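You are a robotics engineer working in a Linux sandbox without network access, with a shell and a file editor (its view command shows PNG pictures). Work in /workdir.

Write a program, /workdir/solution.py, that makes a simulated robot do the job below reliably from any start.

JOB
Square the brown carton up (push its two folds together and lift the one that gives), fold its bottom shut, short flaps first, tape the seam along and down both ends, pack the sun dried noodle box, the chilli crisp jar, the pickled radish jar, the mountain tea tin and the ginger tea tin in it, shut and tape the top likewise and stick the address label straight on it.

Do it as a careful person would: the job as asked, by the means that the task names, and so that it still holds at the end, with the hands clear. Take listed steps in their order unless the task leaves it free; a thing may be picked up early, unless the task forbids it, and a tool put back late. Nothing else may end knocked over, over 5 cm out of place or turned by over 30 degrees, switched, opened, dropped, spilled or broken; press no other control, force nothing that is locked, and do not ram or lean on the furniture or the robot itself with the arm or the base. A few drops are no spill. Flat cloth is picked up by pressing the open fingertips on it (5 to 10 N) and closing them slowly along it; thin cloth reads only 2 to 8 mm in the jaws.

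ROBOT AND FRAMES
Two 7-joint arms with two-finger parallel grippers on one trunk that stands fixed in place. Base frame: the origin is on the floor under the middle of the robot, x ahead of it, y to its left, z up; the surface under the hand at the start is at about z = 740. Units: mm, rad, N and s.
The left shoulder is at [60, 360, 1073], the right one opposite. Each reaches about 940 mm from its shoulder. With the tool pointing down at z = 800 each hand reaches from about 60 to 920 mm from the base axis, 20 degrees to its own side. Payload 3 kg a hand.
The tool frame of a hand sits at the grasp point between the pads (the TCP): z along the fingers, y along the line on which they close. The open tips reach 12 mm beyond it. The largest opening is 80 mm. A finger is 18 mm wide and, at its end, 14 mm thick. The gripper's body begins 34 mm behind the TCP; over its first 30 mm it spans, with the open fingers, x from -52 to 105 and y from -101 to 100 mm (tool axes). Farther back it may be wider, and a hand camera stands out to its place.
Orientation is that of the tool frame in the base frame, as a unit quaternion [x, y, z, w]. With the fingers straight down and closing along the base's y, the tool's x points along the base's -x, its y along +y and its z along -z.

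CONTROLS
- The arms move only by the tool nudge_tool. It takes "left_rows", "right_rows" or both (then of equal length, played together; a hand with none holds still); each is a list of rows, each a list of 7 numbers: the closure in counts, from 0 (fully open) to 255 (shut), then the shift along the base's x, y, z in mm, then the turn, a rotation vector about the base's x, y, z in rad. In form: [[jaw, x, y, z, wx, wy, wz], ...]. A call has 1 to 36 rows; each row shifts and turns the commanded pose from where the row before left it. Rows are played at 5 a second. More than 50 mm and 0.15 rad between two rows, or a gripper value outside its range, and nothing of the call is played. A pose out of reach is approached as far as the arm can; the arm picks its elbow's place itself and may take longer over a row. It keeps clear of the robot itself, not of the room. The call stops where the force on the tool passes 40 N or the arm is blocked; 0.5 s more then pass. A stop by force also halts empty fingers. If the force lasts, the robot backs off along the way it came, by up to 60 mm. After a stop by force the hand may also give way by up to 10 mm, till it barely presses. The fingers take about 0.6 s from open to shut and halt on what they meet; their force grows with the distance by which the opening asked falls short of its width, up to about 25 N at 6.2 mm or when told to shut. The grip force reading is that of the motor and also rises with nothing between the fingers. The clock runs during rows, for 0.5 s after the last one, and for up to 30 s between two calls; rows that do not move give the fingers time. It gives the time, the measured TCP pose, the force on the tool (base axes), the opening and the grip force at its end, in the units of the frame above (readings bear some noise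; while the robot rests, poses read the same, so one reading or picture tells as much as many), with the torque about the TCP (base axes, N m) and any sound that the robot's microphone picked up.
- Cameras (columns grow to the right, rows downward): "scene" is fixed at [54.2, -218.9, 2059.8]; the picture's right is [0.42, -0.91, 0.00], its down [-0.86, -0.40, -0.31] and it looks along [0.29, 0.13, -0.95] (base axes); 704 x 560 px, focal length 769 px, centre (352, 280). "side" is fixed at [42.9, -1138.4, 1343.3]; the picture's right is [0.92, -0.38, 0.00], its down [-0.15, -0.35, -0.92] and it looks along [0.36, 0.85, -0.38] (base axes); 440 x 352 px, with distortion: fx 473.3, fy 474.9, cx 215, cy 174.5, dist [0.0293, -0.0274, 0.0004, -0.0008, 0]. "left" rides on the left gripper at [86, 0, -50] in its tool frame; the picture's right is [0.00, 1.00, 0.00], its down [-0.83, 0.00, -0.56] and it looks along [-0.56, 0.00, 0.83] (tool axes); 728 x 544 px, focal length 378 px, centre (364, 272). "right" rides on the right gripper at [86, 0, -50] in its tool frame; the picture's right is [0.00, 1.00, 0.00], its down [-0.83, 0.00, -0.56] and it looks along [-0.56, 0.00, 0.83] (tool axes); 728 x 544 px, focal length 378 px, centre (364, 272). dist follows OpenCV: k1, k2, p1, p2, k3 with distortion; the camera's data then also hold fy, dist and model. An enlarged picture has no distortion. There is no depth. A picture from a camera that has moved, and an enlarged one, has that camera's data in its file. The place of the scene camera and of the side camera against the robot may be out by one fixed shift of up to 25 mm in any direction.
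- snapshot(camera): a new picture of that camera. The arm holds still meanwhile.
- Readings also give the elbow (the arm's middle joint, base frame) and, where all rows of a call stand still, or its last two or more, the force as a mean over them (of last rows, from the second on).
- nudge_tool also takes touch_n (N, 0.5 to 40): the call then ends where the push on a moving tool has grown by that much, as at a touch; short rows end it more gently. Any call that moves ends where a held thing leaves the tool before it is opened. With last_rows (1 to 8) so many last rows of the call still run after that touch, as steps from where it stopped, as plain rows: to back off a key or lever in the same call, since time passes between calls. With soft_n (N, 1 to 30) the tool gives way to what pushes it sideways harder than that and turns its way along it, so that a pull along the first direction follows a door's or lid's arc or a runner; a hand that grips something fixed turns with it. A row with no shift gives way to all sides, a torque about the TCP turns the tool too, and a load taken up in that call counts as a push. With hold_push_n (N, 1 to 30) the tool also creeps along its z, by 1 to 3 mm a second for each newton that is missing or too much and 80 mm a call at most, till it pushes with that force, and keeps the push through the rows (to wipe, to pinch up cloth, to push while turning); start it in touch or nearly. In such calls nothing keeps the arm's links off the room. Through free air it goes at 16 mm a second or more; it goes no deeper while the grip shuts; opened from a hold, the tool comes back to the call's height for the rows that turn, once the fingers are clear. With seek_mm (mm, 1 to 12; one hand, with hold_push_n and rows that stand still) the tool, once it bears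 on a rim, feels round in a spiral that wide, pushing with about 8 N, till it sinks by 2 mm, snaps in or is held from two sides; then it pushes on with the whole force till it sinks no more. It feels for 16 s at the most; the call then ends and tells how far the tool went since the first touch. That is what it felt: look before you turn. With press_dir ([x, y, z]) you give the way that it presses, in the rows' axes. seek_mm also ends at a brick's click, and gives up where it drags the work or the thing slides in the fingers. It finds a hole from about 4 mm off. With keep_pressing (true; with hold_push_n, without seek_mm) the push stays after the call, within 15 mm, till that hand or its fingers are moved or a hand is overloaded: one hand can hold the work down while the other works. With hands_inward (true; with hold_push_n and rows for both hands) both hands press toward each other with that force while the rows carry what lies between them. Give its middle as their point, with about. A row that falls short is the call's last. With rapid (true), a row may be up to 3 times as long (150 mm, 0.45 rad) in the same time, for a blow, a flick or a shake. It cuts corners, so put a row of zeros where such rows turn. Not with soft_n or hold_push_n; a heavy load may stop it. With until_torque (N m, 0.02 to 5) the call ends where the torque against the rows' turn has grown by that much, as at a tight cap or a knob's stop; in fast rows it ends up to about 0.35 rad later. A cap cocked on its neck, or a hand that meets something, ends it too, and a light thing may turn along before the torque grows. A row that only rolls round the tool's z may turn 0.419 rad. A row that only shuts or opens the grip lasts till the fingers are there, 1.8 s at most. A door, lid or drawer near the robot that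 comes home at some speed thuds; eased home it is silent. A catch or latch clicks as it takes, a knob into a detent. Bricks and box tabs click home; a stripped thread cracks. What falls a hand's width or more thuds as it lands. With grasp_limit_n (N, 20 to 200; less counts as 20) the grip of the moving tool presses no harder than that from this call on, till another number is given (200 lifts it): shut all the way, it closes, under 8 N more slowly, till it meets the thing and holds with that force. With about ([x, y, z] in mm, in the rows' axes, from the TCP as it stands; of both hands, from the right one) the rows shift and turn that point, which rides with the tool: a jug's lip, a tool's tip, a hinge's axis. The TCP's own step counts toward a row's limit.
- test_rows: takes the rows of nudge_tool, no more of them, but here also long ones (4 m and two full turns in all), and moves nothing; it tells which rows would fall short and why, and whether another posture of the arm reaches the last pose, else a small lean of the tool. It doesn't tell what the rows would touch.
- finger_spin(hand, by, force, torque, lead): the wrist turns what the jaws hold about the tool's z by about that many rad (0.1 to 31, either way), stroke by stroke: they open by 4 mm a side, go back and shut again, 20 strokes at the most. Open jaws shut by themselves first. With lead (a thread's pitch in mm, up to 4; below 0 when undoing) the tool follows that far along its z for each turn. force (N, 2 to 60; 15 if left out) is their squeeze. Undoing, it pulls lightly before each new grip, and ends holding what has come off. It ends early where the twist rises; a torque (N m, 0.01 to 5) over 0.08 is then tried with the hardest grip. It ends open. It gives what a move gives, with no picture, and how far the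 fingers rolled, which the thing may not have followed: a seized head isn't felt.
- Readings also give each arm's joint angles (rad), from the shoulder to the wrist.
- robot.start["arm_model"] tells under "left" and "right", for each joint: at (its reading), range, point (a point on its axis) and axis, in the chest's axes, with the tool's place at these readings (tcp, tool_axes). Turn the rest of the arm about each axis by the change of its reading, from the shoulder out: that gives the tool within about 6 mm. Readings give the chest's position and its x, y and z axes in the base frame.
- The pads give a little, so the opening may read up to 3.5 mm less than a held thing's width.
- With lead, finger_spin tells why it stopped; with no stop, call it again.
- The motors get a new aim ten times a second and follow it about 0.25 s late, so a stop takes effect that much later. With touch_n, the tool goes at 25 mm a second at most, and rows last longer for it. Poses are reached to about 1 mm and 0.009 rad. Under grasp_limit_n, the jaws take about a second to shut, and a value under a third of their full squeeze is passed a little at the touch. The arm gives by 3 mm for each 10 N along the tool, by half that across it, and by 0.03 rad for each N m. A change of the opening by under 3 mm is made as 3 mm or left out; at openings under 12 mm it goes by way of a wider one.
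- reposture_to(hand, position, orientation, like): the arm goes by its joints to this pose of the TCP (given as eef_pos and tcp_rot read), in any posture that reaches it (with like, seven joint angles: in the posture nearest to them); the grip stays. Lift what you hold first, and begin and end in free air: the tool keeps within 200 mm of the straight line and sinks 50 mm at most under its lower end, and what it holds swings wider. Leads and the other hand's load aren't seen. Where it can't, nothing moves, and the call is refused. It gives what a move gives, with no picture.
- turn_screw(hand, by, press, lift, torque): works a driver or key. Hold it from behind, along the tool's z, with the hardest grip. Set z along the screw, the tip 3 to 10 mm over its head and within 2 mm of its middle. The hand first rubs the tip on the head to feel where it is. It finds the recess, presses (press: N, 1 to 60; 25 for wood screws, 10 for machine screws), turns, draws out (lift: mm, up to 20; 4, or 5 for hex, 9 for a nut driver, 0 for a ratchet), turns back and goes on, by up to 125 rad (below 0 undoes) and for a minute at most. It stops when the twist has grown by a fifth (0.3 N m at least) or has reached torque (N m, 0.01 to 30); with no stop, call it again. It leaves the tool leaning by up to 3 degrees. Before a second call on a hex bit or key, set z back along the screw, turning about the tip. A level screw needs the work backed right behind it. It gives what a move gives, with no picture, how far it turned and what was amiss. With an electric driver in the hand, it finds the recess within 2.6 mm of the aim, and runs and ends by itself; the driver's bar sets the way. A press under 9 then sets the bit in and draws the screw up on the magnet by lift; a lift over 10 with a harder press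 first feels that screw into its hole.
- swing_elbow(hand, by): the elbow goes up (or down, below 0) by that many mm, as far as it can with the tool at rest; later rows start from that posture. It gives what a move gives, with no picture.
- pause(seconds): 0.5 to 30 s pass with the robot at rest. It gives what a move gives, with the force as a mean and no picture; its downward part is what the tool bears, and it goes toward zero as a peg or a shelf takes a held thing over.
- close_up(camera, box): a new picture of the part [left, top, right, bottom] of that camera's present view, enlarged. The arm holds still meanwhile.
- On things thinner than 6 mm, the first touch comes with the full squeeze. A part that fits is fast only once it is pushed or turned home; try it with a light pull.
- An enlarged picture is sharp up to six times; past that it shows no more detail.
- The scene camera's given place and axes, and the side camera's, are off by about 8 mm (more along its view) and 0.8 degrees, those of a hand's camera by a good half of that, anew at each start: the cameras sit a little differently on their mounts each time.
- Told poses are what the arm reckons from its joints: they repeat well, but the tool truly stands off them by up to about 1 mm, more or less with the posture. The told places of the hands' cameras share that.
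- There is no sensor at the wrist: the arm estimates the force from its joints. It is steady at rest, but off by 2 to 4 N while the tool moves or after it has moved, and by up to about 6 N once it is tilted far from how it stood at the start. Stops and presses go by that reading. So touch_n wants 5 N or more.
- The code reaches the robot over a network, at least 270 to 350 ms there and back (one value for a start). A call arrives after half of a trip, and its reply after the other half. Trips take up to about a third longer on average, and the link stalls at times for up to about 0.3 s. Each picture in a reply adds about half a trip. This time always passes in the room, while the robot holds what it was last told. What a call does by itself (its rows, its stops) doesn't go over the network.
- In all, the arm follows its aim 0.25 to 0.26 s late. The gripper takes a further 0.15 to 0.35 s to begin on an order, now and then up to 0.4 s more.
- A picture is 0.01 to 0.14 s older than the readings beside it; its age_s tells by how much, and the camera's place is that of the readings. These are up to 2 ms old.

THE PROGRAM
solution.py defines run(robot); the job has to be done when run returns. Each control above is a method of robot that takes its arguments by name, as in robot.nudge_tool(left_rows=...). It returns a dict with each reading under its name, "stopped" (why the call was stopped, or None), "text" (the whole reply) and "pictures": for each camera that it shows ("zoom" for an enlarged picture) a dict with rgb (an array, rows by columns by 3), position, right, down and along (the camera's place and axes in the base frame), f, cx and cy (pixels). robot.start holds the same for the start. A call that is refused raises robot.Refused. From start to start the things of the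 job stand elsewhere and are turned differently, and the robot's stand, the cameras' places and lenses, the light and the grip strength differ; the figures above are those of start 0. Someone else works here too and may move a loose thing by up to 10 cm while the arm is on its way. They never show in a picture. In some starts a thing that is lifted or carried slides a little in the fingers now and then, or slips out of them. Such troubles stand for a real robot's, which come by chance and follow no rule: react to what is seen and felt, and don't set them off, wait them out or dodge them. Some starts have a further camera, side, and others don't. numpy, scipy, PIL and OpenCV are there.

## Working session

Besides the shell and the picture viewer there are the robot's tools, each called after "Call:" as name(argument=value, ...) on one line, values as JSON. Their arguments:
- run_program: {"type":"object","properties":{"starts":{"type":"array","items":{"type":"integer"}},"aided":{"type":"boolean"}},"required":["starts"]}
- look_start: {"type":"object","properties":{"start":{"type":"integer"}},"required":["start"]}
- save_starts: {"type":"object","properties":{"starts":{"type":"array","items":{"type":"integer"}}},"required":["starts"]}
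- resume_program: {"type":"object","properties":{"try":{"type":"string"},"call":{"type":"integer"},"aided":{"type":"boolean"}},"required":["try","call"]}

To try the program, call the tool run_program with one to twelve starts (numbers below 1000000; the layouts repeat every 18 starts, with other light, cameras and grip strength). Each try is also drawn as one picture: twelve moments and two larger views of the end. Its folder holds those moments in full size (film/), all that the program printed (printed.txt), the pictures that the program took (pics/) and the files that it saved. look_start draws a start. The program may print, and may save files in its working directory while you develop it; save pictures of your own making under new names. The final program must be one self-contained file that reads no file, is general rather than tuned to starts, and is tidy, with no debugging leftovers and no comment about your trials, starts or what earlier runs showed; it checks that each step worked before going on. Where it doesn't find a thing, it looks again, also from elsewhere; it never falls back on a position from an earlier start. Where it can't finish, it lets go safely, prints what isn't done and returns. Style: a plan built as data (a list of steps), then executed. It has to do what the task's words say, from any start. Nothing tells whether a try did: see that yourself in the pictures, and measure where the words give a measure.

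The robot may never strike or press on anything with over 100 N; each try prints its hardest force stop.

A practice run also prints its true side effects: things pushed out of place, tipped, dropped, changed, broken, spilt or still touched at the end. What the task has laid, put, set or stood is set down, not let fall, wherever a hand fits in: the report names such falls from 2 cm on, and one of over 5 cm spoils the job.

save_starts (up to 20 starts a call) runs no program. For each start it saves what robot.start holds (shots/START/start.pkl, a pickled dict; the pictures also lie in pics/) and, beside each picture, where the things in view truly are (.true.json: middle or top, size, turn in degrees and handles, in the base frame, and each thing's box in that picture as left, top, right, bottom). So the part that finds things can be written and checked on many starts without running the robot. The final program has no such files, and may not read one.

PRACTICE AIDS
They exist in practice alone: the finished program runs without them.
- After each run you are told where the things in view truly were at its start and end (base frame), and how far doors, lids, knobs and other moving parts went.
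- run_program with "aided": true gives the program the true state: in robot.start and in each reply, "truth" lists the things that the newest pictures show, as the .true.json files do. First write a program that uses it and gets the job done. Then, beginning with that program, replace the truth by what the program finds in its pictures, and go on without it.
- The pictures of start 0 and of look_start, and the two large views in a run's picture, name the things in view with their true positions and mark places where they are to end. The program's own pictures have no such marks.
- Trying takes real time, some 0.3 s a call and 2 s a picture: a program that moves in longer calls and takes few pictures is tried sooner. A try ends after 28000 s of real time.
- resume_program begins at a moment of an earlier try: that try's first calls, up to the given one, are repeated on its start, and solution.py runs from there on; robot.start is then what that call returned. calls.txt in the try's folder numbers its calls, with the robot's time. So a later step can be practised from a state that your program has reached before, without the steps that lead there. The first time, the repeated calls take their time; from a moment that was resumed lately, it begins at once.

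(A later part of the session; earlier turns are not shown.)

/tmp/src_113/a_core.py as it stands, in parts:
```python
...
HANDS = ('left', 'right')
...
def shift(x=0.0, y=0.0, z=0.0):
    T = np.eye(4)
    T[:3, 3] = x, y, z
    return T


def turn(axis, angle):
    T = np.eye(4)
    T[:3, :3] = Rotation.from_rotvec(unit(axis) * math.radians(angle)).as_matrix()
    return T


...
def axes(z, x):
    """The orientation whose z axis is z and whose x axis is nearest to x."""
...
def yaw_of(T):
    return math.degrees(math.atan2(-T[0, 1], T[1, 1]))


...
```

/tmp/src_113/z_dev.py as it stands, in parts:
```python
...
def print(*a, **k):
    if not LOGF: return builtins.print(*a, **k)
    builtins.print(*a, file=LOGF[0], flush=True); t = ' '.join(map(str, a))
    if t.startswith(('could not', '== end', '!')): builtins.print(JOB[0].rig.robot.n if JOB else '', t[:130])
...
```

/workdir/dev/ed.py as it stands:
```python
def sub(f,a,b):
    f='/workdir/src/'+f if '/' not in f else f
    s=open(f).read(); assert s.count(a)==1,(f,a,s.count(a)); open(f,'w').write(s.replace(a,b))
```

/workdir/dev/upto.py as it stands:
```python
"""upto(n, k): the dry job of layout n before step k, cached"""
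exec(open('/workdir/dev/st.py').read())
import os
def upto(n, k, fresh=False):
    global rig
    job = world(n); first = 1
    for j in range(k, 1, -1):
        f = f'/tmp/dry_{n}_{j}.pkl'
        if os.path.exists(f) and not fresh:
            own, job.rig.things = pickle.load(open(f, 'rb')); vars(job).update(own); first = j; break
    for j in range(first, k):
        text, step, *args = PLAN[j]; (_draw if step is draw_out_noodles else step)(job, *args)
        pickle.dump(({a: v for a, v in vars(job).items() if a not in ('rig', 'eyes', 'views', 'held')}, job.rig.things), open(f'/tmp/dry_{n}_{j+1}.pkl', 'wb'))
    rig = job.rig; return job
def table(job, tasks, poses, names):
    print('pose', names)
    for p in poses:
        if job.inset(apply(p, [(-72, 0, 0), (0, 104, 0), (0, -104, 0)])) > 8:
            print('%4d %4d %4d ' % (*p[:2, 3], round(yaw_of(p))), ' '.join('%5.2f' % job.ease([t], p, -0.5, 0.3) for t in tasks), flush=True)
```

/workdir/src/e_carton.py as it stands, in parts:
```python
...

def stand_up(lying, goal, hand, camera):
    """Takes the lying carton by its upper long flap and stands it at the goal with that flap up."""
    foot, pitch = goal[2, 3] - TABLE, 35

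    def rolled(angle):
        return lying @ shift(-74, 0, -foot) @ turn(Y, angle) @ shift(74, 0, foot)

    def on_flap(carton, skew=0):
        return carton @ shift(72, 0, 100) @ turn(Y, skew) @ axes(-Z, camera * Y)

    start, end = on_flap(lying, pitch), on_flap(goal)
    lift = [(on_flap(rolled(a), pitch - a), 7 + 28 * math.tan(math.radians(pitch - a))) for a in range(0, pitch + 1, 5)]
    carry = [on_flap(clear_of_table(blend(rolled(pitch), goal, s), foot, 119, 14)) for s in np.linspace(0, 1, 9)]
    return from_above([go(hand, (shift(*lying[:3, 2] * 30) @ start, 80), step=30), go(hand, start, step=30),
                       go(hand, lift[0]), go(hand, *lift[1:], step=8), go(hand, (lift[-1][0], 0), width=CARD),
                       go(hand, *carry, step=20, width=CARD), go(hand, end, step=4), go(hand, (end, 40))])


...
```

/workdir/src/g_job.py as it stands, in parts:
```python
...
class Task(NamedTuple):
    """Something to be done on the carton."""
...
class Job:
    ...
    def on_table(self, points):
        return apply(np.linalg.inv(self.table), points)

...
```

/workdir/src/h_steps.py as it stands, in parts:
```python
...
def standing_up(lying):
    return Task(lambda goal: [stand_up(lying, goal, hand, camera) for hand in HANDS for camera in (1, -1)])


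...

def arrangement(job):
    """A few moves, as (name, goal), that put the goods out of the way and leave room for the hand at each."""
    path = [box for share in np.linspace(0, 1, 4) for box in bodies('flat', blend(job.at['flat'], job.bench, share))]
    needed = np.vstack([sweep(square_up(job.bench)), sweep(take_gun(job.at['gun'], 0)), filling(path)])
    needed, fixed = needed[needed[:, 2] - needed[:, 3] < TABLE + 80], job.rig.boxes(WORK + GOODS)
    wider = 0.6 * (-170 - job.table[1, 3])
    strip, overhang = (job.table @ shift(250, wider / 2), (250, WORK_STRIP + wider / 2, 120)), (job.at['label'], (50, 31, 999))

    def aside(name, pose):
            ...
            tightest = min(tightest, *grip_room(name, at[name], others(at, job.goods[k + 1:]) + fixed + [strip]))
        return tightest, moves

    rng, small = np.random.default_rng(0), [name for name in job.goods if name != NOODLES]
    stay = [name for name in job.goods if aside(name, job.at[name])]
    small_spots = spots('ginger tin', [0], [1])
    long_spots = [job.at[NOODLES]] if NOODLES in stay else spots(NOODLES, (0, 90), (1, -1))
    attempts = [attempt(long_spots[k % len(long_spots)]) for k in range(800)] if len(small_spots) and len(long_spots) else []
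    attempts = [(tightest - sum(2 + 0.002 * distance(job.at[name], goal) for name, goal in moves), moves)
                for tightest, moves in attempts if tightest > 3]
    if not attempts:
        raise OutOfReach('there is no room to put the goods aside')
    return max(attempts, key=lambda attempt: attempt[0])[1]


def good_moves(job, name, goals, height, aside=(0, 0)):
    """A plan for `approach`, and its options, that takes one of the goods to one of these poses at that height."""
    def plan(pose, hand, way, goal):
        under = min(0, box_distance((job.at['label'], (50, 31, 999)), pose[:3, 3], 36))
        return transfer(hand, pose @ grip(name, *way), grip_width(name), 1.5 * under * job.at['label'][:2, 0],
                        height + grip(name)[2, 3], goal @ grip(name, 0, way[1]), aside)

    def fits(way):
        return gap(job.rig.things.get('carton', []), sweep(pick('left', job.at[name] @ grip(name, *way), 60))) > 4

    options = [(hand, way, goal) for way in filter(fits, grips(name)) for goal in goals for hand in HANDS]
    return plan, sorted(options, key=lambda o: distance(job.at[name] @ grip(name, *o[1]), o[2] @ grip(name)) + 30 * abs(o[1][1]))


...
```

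```bash
cd /workdir && cat > /tmp/e.py <<'E'
exec(open('/workdir/dev/ed.py').read())
sub('e_carton.py','''def stand_up(lying, goal, hand, camera):
    """Takes the lying carton by its upper long flap and stands it at the goal with that flap up."""''','''def stand_up(lying, goal, hand, camera, swing):
    """Takes the lying carton by its upper long flap and stands it at the goal with that flap up. The wrist is
    swung away from the camera's side by `swing`."""''')
sub('e_carton.py','''        return carton @ shift(72, 0, 100) @ turn(Y, skew) @ axes(-Z, camera * Y)''','''        return carton @ shift(72, -camera * swing, 100) @ turn(Y, skew) @ turn(X, camera * swing) @ axes(-Z, camera * Y)''')
sub('h_steps.py','''    return Task(lambda goal: [stand_up(lying, goal, hand, camera) for hand in HANDS for camera in (1, -1)])''','''    ways = [(hand, camera, swing) for swing in (0, 18) for hand in HANDS for camera in (1, -1)]
    return Task(lambda goal: [stand_up(lying, goal, *way) for way in ways])''')
E
python3 /tmp/e.py; cat > /tmp/t5.py <<'E'
exec(open('/workdir/dev/upto.py').read())
import inspect
src=open('/workdir/src/h_steps.py').read(); a=src.index('def arrangement'); b=src.index('def good_moves')
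exec(src[a:b].replace("    attempts = [(tightest -","    print('small',len(small_spots),sorted({tuple(job.on_table(p[:3,3])[:2].round().astype(int).tolist()) for p in small_spots}),'\\nlong',len(long_spots),[(*job.on_table(p[:3,3])[:2].round().astype(int).tolist(),round(yaw_of(p))) for p in long_spots],'best',max([a[0] for a in attempts],default=None),'stay',stay)\n    attempts = [(tightest -"))
for n in map(int,A[1:]):
    job=upto(n,2,True); print(n,'bench',job.on_table(job.bench[:3,3]),yaw_of(job.bench),{k:job.on_table(job.at[k][:3,3])[:2].round().tolist() for k in job.goods})
    try: arrangement(job)
    except Trouble as e: print(e)
E
export OMP_NUM_THREADS=1; time (python3 /tmp/t5.py 2 5 > /tmp/o1 2>&1 & python3 /tmp/t5.py 7 > /tmp/o2 2>&1; wait; cat /tmp/o1 /tmp/o2 | cut -c1-900)
```

```text
Traceback (most recent call last):
  File "/tmp/t5.py", line 6, in <module>
    job=upto(n,2,True); print(n,'bench',job.on_table(job.bench[:3,3]),yaw_of(job.bench),{k:job.on_table(job.at[k][:3,3])[:2].round().tolist() for k in job.goods})
  File "<string>", line 12, in upto
  File "<string>", line 1521, in choose_bench
x.OutOfReach: there is no place to square the carton up
7 bench [140.  10.   0.] 0.0883937887109909 {'noodle box': [367.0, 106.0], 'chilli jar': [41.0, 257.0], 'radish jar': [155.0, 240.0], 'mountain tin': [145.0, 317.0], 'ginger tin': [231.0, 238.0]}
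small 85 [(33, 256), (33, 266), (33, 276), (33, 286), (33, 296), (33, 306), (33, 316), (33, 326), (33, 336), (43, 256), (43, 266), (43, 276), (43, 286), (43, 296), (43, 306), (43, 316), (43, 326), (43, 336), (53, 256), (53, 266), (53, 276), (53, 286), (53, 296), (53, 306), (53, 316), (53, 326), (53, 336), (63, 256), (63, 266), (63, 276), (63, 286), (63, 296), (63, 306), (63, 316), (63, 326), (63, 336), (73, 256), (73, 266), (73, 276), (73, 286), (73, 296), (73, 306), (73, 316), (73, 326), (73, 336), (83, 256), (83, 266), (83, 276), (83, 286), (83, 296), (83, 306), (83, 316), (83, 326), (83, 336), (193, 256), (193, 266), (193, 276), (193, 286), (193, 296), (193, 306), (193, 316), (193, 326), (193, 336), (203, 256), (203, 266), (203, 276), (203, 286), (203, 296), (203, 306), (203, 316), (203, 326), (203, 336), (213, 256), (213, 266), (213, 276), (213, 286), (213, 296), (213, 306), (213, 31
long 36 [(33, 246, 90), (33, 256, 90), (33, 266, 90), (33, 276, 90), (33, 286, 90), (33, 296, 90), (43, 256, 90), (43, 266, 90), (43, 276, 90), (43, 286, 90), (43, 296, 90), (53, 256, 90), (53, 266, 90), (53, 276, 90), (53, 286, 90), (53, 296, 90), (63, 256, 90), (63, 266, 90), (63, 276, 90), (63, 286, 90), (63, 296, 90), (73, 256, 90), (73, 266, 90), (73, 276, 90), (73, 286, 90), (73, 296, 90), (73, 336, 0), (83, 256, 90), (83, 266, 90), (83, 276, 90), (83, 286, 90), (83, 296, 90), (93, 266, 90), (93, 276, 90), (93, 286, 90), (93, 296, 90)] best 2.4987361791857623 stay ['chilli jar']
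there is no room to put the goods aside
real	0m15.968s
user	0m22.230s
sys	0m0.323s
```

```bash
cd /workdir && ls && wc -l src/* && cat /tmp/d.sh && cat dev/mk.py
```

```text
dev
pics
runs
shots
solution.py
src
start0
   141 src/a_core.py
    93 src/b_arm.py
   277 src/c_rig.py
   308 src/d_eye.py
   339 src/e_carton.py
   274 src/g_job.py
   448 src/h_steps.py
    26 src/i_run.py
   130 src/z_dev.py
  2036 total
cd /workdir; OMP_NUM_THREADS=1 timeout 560 python3 dev/dry.py 99 "$@" 2>&1 | cut -c1-900
"""mk.py SPECS LAST [TAIL]: builds solution.py from src/ with the development tail; SPECS = - or RUN:START:STEP,..."""
import sys, glob, pickle, json, numpy as np
specs, last = sys.argv[1], int(sys.argv[2])
st = pickle.load(open('/workdir/shots/0/start.pkl', 'rb'))
states = {}
for spec in specs.split(',') if specs != '-' else []:
    run, start, first = spec.split(':'); folder = f'/workdir/runs/{run}_start{start}'
    state = open(f'{folder}/state{int(first):02d}.pkl', 'rb').read(); n = pickle.loads(state)[-1]
    t = [float(l.split()[1]) for l in open(f'{folder}/calls.txt') if l.split()[0] == str(n)][0]
    cams = {}
    for c in ('side', 'scene'):
        for f in sorted(glob.glob(f'/workdir/runs/*_start{start}/pics/000_{c}.json'))[:1]:
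            p = json.load(open(f)); import cv2
            cams[c] = {**{k: p[k] for k in ('position', 'right', 'down', 'along', 'f', 'cx', 'cy')}, 'shape': cv2.imread(f[:-4] + 'png').shape[:2]}
    states[t] = state, int(first), cams; print(folder.split('/')[-1], 'call', n, 't', t, list(cams))
s = ''.join(open(f).read() for f in sorted(glob.glob('/workdir/src/*.py')))
s += 'ARM0 = %r\nSTATES = %r\n' % ({'arm_model': st['arm_model']}, states)
s += open(sys.argv[3]).read() if len(sys.argv) > 3 else 'def run(robot):\n    steps(begin(robot), last=%d)\n' % last
open('/workdir/solution.py', 'w').write(s)
```

```bash
cd /workdir && cat src/a_core.py src/b_arm.py
```

```text
"""Sets up a flat carton, packs it, tapes it and labels it with two arms. Units: mm, N, degrees."""
import math
from itertools import takewhile
from typing import NamedTuple

import cv2
import numpy as np
from scipy.spatial.transform import Rotation

X, Y, Z = np.eye(3)
HANDS = ('left', 'right')
OTHER = {'left': 'right', 'right': 'left'}
SIDE = {'left': 1, 'right': -1}
TABLE = 740.0
HIGH = 1090.0                       # height at which the hands travel


class Trouble(Exception):
    """A step did not work."""


class OutOfReach(Trouble):
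    """The arms have no way to do something, and did not try."""


# ---------------------------------------------------------------- geometry

def vec(*values):
    return np.array(values, float)


def unit(v):
    return np.asarray(v, float) / np.linalg.norm(v)


def cos_sin(angle):
    return math.cos(math.radians(angle)), math.sin(math.radians(angle))


def shift(x=0.0, y=0.0, z=0.0):
    T = np.eye(4)
    T[:3, 3] = x, y, z
    return T


def turn(axis, angle):
    T = np.eye(4)
    T[:3, :3] = Rotation.from_rotvec(unit(axis) * math.radians(angle)).as_matrix()
    return T


def stand(x, y, yaw, z=TABLE):
    return shift(x, y, z) @ turn(Z, yaw)


def axes(z, x):
    """The orientation whose z axis is z and whose x axis is nearest to x."""
    z = unit(z)
    x = unit(x - z * np.dot(x, z))
    T = np.eye(4)
    T[:3, :3] = np.column_stack([x, np.cross(z, x), z])
    return T


def touch(place, orientation, part=(0, 0, 0)):
    """The tool pose that brings the tool's point `part` to `place`."""
    return shift(*place) @ orientation @ shift(*-vec(*part))


def apply(T, points):
    return np.asarray(points, float) @ T[..., :3, :3].swapaxes(-1, -2) + (T[:3, 3] if T.ndim == 2 else T[..., None, :3, 3])


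def yaw_of(T):
    return math.degrees(math.atan2(-T[0, 1], T[1, 1]))


def wrap(angle, period=360):
    return (angle + period / 2) % period - period / 2


def raised(T, height=HIGH):
    return shift(z=max(0, height - T[2, 3])) @ T


def difference(a, b):
    return b[:3, 3] - a[:3, 3], Rotation.from_matrix(b[:3, :3] @ a[:3, :3].T).as_rotvec()


def distance(a, b):
    """How far apart two poses are, with 100 mm for each radian."""
    move, spin = difference(a, b)
    return np.linalg.norm(move) + 100 * np.linalg.norm(spin)


def blend(a, b, share):
    move, spin = difference(a, b)
    T = shift(*(a[:3, 3] + move * share))
    T[:3, :3] = Rotation.from_rotvec(spin * share).as_matrix() @ a[:3, :3]
    return T


def row_count(a, b, step, spin_step):
    move, spin = difference(a, b)
    return max(1, math.ceil(max(np.linalg.norm(move) / step, np.linalg.norm(spin) / spin_step) - 1e-6))


def filled(ways, step, spin_step):
    """Equally long lists of poses for each hand, with poses between them so that no step is longer than given."""
    out = {hand: [way[0]] for hand, way in ways.items()}
    for goals in list(zip(*ways.values()))[1:]:
        starts = [way[-1] for way in out.values()]
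        n = max(row_count(a, b, step, spin_step) for a, b in zip(starts, goals))
        for way, a, b in zip(out.values(), starts, goals):
            way += [blend(a, b, k / n) for k in range(1, n + 1)]
    return out


DOWN = axes(-Z, -X)                 # fingers down, closing along y, camera toward the robot


def box_distance(box, centres, radii=0):
    """Distances from spheres to a box, given as (pose, half sizes), or a drum, given as (pose, (radius, half height))."""
    local = apply(np.linalg.inv(box[0]), centres)
    if len(box[1]) == 2:
        local = np.stack([np.hypot(local[..., 0], local[..., 1]), local[..., 2]], -1)
    outside = np.abs(local) - box[1]
    return np.linalg.norm(np.maximum(outside, 0), axis=-1) + np.minimum(outside.max(-1), 0) - radii


def cloud(box):
    """Spheres (rows of centre and radius) that stand in for a box or a drum."""
    pose, half = box
    if len(half) == 2:
        return np.array([[*apply(pose, (0, 0, z)), half[0]] for z in (-half[1] / 2, half[1] / 2)])
    grid = np.stack(np.meshgrid(*[np.linspace(-h, h, int(h / 12) + 2) for h in half]), -1).reshape(-1, 3)
    return np.c_[apply(pose, grid), np.zeros(len(grid))]


def gap(boxes, spheres):
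    return min([box_distance(box, spheres[:, :3], spheres[:, 3]).min() for box in boxes], default=np.inf)


# ---------------------------------------------------------------- the arms' kinematics and outline

def beads(a, b, radius, count):
    return [np.r_[vec(*a) + (vec(*b) - vec(*a)) * t, radius] for t in np.linspace(0, 1, count)]


HAND_BODY = np.array(beads((0, -80, -54), (0, 80, -54), 21, 9) + beads((0, -76, -78), (0, 76, -78), 25, 7)
                     + beads((-38, 0, -55), (-38, 0, -68), 17, 2) + beads((96, 0, -57), (104, 0, -61), 20, 2)
                     + beads((0, 0, -219), (0, 0, -137), 45, 3) + [[58, 0, -125, 28]])
LINK_BEADS = 21                     # the first spheres of an outline belong to the links, the rest to the hand


def fingers(opening):
    return [bead for side in (-1, 1) for bead in beads((0, side * (opening / 2 + 6), 4), (0, side * (opening / 2 + 12), -26), 9, 3)]


class Arm:
    """Works on whole batches of joint vectors."""

    def __init__(self, model, chest):
        self.zero, self.limits = np.array(model['at']), np.array(model['range'])
        self.axis = np.array([unit(a) for a in model['axis']])
        self.shoulder = np.add(model['point'][0], chest)
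        self.link = np.diff(np.vstack([model['point'], model['tcp']]), axis=0)
        self.tool = Rotation.from_matrix(np.array(model['tool_axes']).T).as_matrix()
        self.cross = np.array([np.cross(np.eye(3), a) for a in self.axis])
        self.cross2 = self.cross @ self.cross

    def forward(self, q):
        """Gives the tool's place and orientation and each joint's place and axis."""
        angle = (q - self.zero)[..., None, None]
        joint = np.eye(3) + np.sin(angle) * self.cross + (1 - np.cos(angle)) * self.cross2
        R, places, directions = np.eye(3), [np.broadcast_to(self.shoulder, q.shape[:-1] + (3,))], []
        for i in range(7):
            R = R @ joint[..., i, :, :]
            directions.append(R @ self.axis[i])
            places.append(places[-1] + R @ self.link[i])
        return places[-1], R @ self.tool, np.stack(places[:-1], -2), np.stack(directions, -2)

    def solve(self, q, pose, rounds):
        middle, half = self.limits.mean(1), np.ptp(self.limits, axis=1) / 2
        for k in range(rounds + 1):
            p, R, places, directions = self.forward(q)
            error = np.concatenate([(pose[..., :3, 3] - p) / 300,
                                    Rotation.from_matrix(pose[..., :3, :3] @ R.swapaxes(1, 2)).as_rotvec()], -1)
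            if k == rounds:
                return q, 300 * np.linalg.norm(error, axis=1)
            J = np.concatenate([np.cross(directions, p[:, None] - places) / 300, directions], -1)
            W = np.clip(1.02 - ((q - middle) / half) ** 6, 0.02, 1)[..., None] * J
            dq = (W @ np.linalg.solve(J.swapaxes(1, 2) @ W + 1e-4 * np.eye(6), error[..., None]))[..., 0]
            q = np.clip(q + dq * np.minimum(1, 0.4 / (np.abs(dq).max(1, keepdims=True) + 1e-9)), *self.limits.T)

    def follow(self, q, poses):
        """Joint paths along the poses from each of q, and how far (rad) they stay from limits and singular postures."""
        path, margin = [], np.inf
        for k in range(poses.shape[-3]):
            before = q
            q, error = self.solve(q, poses[..., k, :, :], 3 if k else 25)
            free = np.minimum(q - self.limits[:, 0], self.limits[:, 1] - q).min(-1)
            free = np.minimum(free, np.minimum(np.abs(q[:, 5]) + 0.1, q[:, 3] - 0.5))
            if k:
                free = np.minimum(free, 0.9 - np.abs(q - before).max(-1))
            margin = np.minimum(margin, free - np.maximum(error - 0.5, 0) / 10)
            path.append(q)
        return np.stack(path, 1), margin

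    def outline(self, q, load):
        """Spheres (centres, radii) round the links, the hand and what it holds."""
        p, R, places, directions = self.forward(q)
        elbow, wrist, a4, a5, a6 = places[..., 3, :], places[..., 4, :], *np.moveaxis(directions[..., 3:6, :], -2, 0)
        fore = a5 * np.sign((a5 * (wrist - elbow)).sum(-1, keepdims=True))
        links = [(places[..., 0, :], places[..., 2, :], 62, 5), (elbow - 45 * a4, elbow + 45 * a4, 60, 3),
                 (wrist - 354 * fore, wrist - 234 * fore, 57, 3),
                 (wrist - 194 * fore + 45 * a6, wrist - 64 * fore + 82 * a6, 40, 4),
                 (wrist - 5 * a6, wrist + 82 * a6, 48, 3), (wrist, p - 207 * R[..., 2], 46, 3)]
        hand = np.vstack([HAND_BODY, *load])
        centres = np.stack([a + (b - a) * t for a, b, _, n in links for t in np.linspace(0, 1, n)], -2)
        centres = np.concatenate([centres, p[..., None, :] + hand[:, :3] @ R.swapaxes(-1, -2)], -2)
        return centres, np.r_[[r for _, _, r, n in links for _ in range(n)], hand[:, 3]]

    def seeds(self, count):
        low, high = vec(-1, -0.5, -0.8, 1.2, -2.4, 0.6, -3.0), vec(1, 0.8, 0.8, 2.6, 2.4, 2.2, 1.6)
        return np.random.default_rng(0).uniform(low, high, (count, 7))


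def arm_room(a, b):
    """A score for the room between two outlines. The hands may come nearer to each other than the links."""
    gaps = np.linalg.norm(a[0][..., :, None, :] - b[0][..., None, :, :], axis=-1) - a[1][:, None] - b[1]
    hands = gaps[..., LINK_BEADS:, LINK_BEADS:].min((-1, -2))
    links = np.minimum(gaps[..., :LINK_BEADS, :].min((-1, -2)), gaps[..., :LINK_BEADS].min((-1, -2)))
    return np.minimum(hands / 40, links / 150)
```

```bash
cd /workdir && cat src/c_rig.py
```

```text
# ---------------------------------------------------------------- moving

GENTLE, FIRM = 20, 200                # limits of the grip


class Move(NamedTuple):
    ways: dict                      # for one or both hands, equally long lists of poses or of (pose, opening)
    step: float = 45                # the longest row
    width: tuple = None             # the openings between which the jaws must then hold something
    sound: str = None               # what must be heard during it
    unless: str = None              # it is left out if this was heard during the move before
    touch: float = None             # the force at which it ends early
    guard: float = None             # the force at which it has met something and fails
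    push: float = None              # the force with which the fingers bear down during it
    squeeze: float = None           # the hardest grip from here on
    stay: bool = False              # only the jaws move, wherever the move before has left the hand
    wait: float = 0                 # seconds to hold still afterwards
    slack: float = 0                # by how much the arm may fall short of its end
    joints: dict = {}               # the postures in which hands begin, if they have to travel here first


def go(hand, *points, **options):
    return Move({hand: points}, **options)


def both(place, *values, **options):
    """A move of both hands through place(hand, value) for each value."""
    return Move({hand: [place(hand, value) for value in values] for hand in HANDS}, **options)


def pose_of(point):
    return point[0] if isinstance(point, tuple) else point


def strokes(moves):
    """Equally long lists of the poses through which the moves lead each hand."""
    now = {hand: pose_of(way[0]) for move in moves[::-1] for hand, way in move.ways.items()}
    ways = {hand: [] for move in moves for hand in move.ways}
    for move in moves:
        count = len(next(iter(move.ways.values())))
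        for k in range(count - 1, -1, -3)[::-1]:
            now.update({hand: pose_of(way[k]) for hand, way in move.ways.items()})
            for hand in ways:
                ways[hand].append(now[hand])
    return {hand: [pose_of(next(m.ways[hand][0] for m in moves if hand in m.ways))] + way for hand, way in ways.items()}


def sweep(moves, loads={}):
    """Spheres that fill the room through which the moves lead the hands and what they hold."""
    tracks, bodies = {}, {}
    for move in moves:
        for hand, way in move.ways.items():
            for point in way:
                if isinstance(point, tuple) or hand not in bodies:
                    bodies[hand] = np.vstack([HAND_BODY, fingers(point[1] if isinstance(point, tuple) else 0),
                                              *loads.get(hand, ())])
                tracks.setdefault(hand, []).append(np.c_[apply(pose_of(point), bodies[hand][:, :3]), bodies[hand][:, 3]])
    return np.vstack([np.linspace(a, b, int(np.abs(b - a).max() / 15) + 2)[1:].reshape(-1, 4)
                      for track in tracks.values() for a, b in zip(track[:1] + track, track)])


PARKED = {hand: shift(310, 550 * SIDE[hand], HIGH + 80) @ DOWN for hand in HANDS}
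PARKED_JOINTS = vec(0, -0.9, 0, 2.7, 0, 1.4, 0)
SHOULDER_ROOM = 160                 # the robot lets no arm come nearer to the other one's shoulder
WORK = ('table', 'flat', 'carton')


class Rig:
    """The robot, with the poses and openings that its hands were last told."""

    def __init__(self, robot):
        self.robot, self.now = robot, robot.start
        self.arms = {h: Arm(robot.start['arm_model'][h], robot.start['chest position']) for h in HANDS}
        self.aim = {h: self.pose(h) for h in HANDS}
        self.jaws = {h: 80 for h in HANDS}
        self.loads = {}                             # spheres round what a hand holds
        self.heard = ''                             # during the last move
        self.busy = None                            # the hand that must stay where it is
        self.things = {'table': [(shift(z=TABLE - 500), (3000, 3000, 510))],       # boxes that the arms avoid
                       'trunk': [(shift(-360), (200, 150, 3000))]
                       + [(shift(50, 360 * SIDE[h], 640), (85, 85, 300)) for h in HANDS]}

    def pose(self, hand):
        T = shift(*self.now[hand + '_eef_pos'])
        T[:3, :3] = Rotation.from_quat(self.now[hand + '_tcp_rot']).as_matrix()
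        return T

    def joints(self, hand):
        return np.array(self.now[hand + '_joint angles'])

    def force(self, hand):
        return np.array(self.now[hand + '_force'])

    def width(self, hand):
        return self.now[hand + '_grip_width']

    def outline(self, hand, joints=None):
        return self.arms[hand].outline(self.joints(hand) if joints is None else joints, self.loads.get(hand, ()))

    def boxes(self, without=()):
        return [box for name, boxes in self.things.items() if name not in without for box in boxes]

    def nudge(self, move):
        """Plays one move. False if it ended at a touch."""
        if move.unless and move.unless in self.heard:
            return True
        rows, aim = {h: [] for h in move.ways}, dict(self.aim)
        for points in zip(*move.ways.values()):
            goals = {}
            for hand, point in zip(rows, points):
                goals[hand], self.jaws[hand] = point if isinstance(point, tuple) else (point, self.jaws[hand])
                if move.push:
                    goals[hand] = shift(z=aim[hand][2, 3] - goals[hand][2, 3]) @ goals[hand]
                if move.stay:
                    goals[hand] = aim[hand]
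            n = max(row_count(aim[h], goals[h], move.step, 0.14) for h in rows)
            for hand in rows:
                closure = round(255 * (1 - self.jaws[hand] / 80))
                rows[hand] += [[closure] + (np.concatenate(difference(aim[hand], goals[hand])) / n).tolist()] * n
            aim.update(goals)
        forces = {'touch_n': move.touch or move.guard, 'hold_push_n': move.push, 'grasp_limit_n': move.squeeze}
        options = {name: force for name, force in forces.items() if force}
        self.heard, stop = '', None
        for first in range(0, max(map(len, rows.values())), 36):
            self.now = self.robot.nudge_tool(**{h + '_rows': rows[h][first:first + 36] for h in rows}, **options)
            self.heard += ''.join(line for line in self.now['text'].splitlines() if line.startswith('heard'))
            stop = self.now['stopped'] or next((why for why in ('out of reach', 'other arm') if why in self.now['text']), None)
            if stop:
                break
        self.aim = {h: self.pose(h) for h in HANDS} if stop or move.push else aim
        near = not self.now['stopped'] and all(distance(self.aim[h], aim[h]) < move.slack for h in rows)
        if stop and not near and not (move.touch and 'as much as was asked' in stop):
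            raise Trouble(stop)
        if move.width and not all(move.width[0] < self.width(h) < move.width[1] for h in rows):
            raise Trouble('the jaws do not hold what they should')
        if move.sound and move.sound not in self.heard:
            raise Trouble('no %s was heard' % move.sound)
        for _ in range(math.ceil(move.wait / 30)):
            self.now = self.robot.pause(seconds=min(move.wait, 30))
        return not stop

    def rehearse(self, moves):
        """Asks the robot whether its arms can follow the moves from where they are."""
        ways = strokes([Move({hand: [self.aim[hand]] for hand in strokes(moves)})] + moves)
        while len(next(iter(ways.values()))) > 37:
            detours = [[distance(a, b) + distance(b, c) - distance(a, c) for a, b, c in zip(way, way[1:], way[2:])]
                       for way in ways.values()]
            for way in ways.values():
                del way[1 + np.argmin(np.sum(detours, axis=0))]
        verdict = self.robot.test_rows(**{hand + '_rows': [[0, *np.concatenate(difference(a, b)).tolist()]
                                                           for a, b in zip(way, way[1:])] for hand, way in ways.items()})['text']
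        if 'fall short' in verdict:
            raise OutOfReach(verdict)

    def rise(self, hand):
        if self.aim[hand][2, 3] < HIGH - 60:
            self.nudge(go(hand, raised(self.aim[hand])))

    def route(self, hand, goal, other):
        """A way through free air to these joint angles, past the other arm's outline: (score, joint angles on it)."""
        arm, here = self.arms[hand], self.joints(hand)
        for spread, count in ((0, 1), (0.35, 60), (0.7, 200)):
            via = (here + goal) / 2 + np.random.default_rng(0).normal(0, spread, (count, 7))
            via = np.clip(via, *(arm.limits + [0.15, -0.15]).T)
            paths = np.concatenate([np.linspace(here, via, 9, axis=1)[:, 1:], np.linspace(via, goal, 9, axis=1)[:, 1:]], 1)
            room = np.minimum(self.room(hand, paths[:, :-1], True), arm_room(self.outline(hand, paths[:, :-1]), other).min(1))
            score = np.minimum(room, 0.6) - 0.02 * np.abs(np.diff(paths, axis=1)).sum((1, 2)) + 0.02 * np.abs(goal - here).sum()
            if score.max() > 0.45:
                break
        return score.max(), paths[np.argmax(score)]

    def travel(self, hand, pose, goal):
        """Goes to the pose, which the joint angles `goal` reach, in hops that keep the arm on a clear route."""
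        score, path = self.route(hand, goal, self.outline(OTHER[hand]))
        if score < 0:
            raise OutOfReach('no clear way for the %s arm' % hand)
        for k, joints in enumerate(path):
            last = k == len(path) - 1
            corner = k == 7 and not np.allclose(2 * joints, path[6] + path[8])
            if last or corner or np.abs(path[k + 1] - self.joints(hand)).max() > 0.9:
                place, R = (pose[:3, 3], pose[:3, :3]) if last else self.arms[hand].forward(joints)[:2]
                try:
                    self.now = self.robot.reposture_to(hand=hand, position=place.tolist(), like=joints.tolist(),
                                                       orientation=Rotation.from_matrix(R).as_quat().tolist())
                except self.robot.Refused as refusal:
                    if last:
                        raise OutOfReach(str(refusal))
                self.aim[hand] = self.pose(hand)
                if self.now['stopped']:
                    raise Trouble(self.now['stopped'])

    def park(self, hand):
        self.rise(hand)
        if np.linalg.norm(difference(self.aim[hand], PARKED[hand])[0]) > 10:
            self.travel(hand, PARKED[hand], self.arms[hand].solve(PARKED_JOINTS[None], PARKED[hand], 20)[0][0])

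    def room(self, hand, paths, carried=False):
        """A score for the room that joint paths leave between the things and the links, or the whole arm."""
        centres, radii = self.outline(hand, paths)
        count = None if carried else LINK_BEADS
        shoulder = shift(*self.arms[OTHER[hand]].shoulder), (SHOULDER_ROOM, SHOULDER_ROOM)
        gaps = np.min([box_distance(box, centres[..., :count, :], radii[:count]).min(1) for box in self.boxes() + [shoulder]], axis=0)
        return (gaps / np.where(np.arange(gaps.shape[1]) < LINK_BEADS, 100, 60)).min(1)

    def postures(self, hand, stroke):
        """The best few distinct joint paths along the stroke, and their scores: over 0 is feasible, 0.6 is easy."""
        arm = self.arms[hand]
        paths, margin = arm.follow(np.vstack([self.joints(hand), arm.seeds(39 * (hand != self.busy))]), np.array(stroke))
        twist = 0.03 * np.abs(paths[..., [0, 2]]).max(1).sum(1) + 0.015 * np.abs(paths[..., 4]).max(1)
        good = np.argsort(-margin)[:max(1, (margin > 0).sum())]
        paths, score = paths[good], np.minimum(margin[good], 0.6)
        score = np.minimum(score, self.room(hand, paths)) + 0.05 - twist[good]
        keep = []
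        for i in np.argsort(-score):
            if len(keep) < 6 and all(np.abs(paths[i, 0] - paths[k, 0]).max() > 0.3 for k in keep):
                keep.append(i)
        return paths[keep], score[keep]

    def rate(self, moves, touching=WORK, floor=-np.inf):
        """The score of the moves and the joint angles to begin them with. Gives up on scores under `floor`."""
        clear, options = (gap(self.boxes(touching), sweep(moves, self.loads)) - 2) / 40, {}
        if clear <= floor:
            return clear, None
        for hand, stroke in filled(strokes(moves), 70, 0.3).items():
            paths, scores = options[hand] = self.postures(hand, stroke)
            if scores[0] <= floor:
                return scores[0], None
        if len(options) == 1:
            if OTHER[hand] == self.busy:
                scores = np.minimum(scores, arm_room(self.outline(hand, paths), self.outline(self.busy)).min(1))
            return min(clear, scores.max()), {hand: paths[np.argmax(scores), 0]}
        first = list(takewhile(lambda move: list(move.ways) == list(moves[0].ways)[:1], moves))
        alone = len(*filled(strokes(first), 70, 0.3).values()) - 1 if first else 0
        (left, left_scores), (right, right_scores) = options['left'], options['right']
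        room = arm_room(self.outline('left', left[:, None, alone::2]), self.outline('right', right[None, :, alone::2]))
        room, scores = room.min(-1), np.minimum.outer(left_scores, right_scores)
        score = np.minimum(scores, room)
        i, k = np.unravel_index(np.argmax(score + 0.05 * (room + np.add.outer(left_scores, right_scores))), score.shape)
        return min(clear, score[i, k]), {'left': left[i, 0], 'right': right[k, 0]}

    def choose(self, variants, touching=WORK, floor=-np.inf, enough=0.35):
        """Of several lists of moves, the best one: (score, index, joint angles)."""
        best = floor, None, None
        for index, moves in enumerate(variants):
            score, joints = self.rate(moves, touching, best[0])
            if score > best[0]:
                best = score, index, joints
            if best[0] >= enough:
                break
        return best

    def prepare(self, variants, touching=WORK):
        """The best variant's index and moves. The first move of each hand tells the posture to travel into."""
        _, index, joints = self.choose(variants, touching, 0)
        if index is None:
            raise OutOfReach('the arms cannot reach their work')
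        joints.pop(self.busy, None)
        return index, [move._replace(joints={h: joints.pop(h) for h in move.ways if h in joints}) for move in variants[index]]

    def play(self, moves):
        waiting = {hand for move in moves for hand in move.joints}
        for k, move in enumerate(moves):
            for hand, joints in move.joints.items():
                other = OTHER[hand]
                self.rise(hand)
                if other != self.busy and (other in waiting or all(other not in m.ways for m in moves)):
                    self.park(other)
                self.travel(hand, pose_of(move.ways[hand][0]), joints)
                waiting.remove(hand)
                if not waiting and len(moves) > k + 2:
                    self.rehearse(moves[k:])
            self.nudge(move)

    def perform(self, variants, touching=WORK):
        self.play(self.prepare(variants, touching)[1])
```

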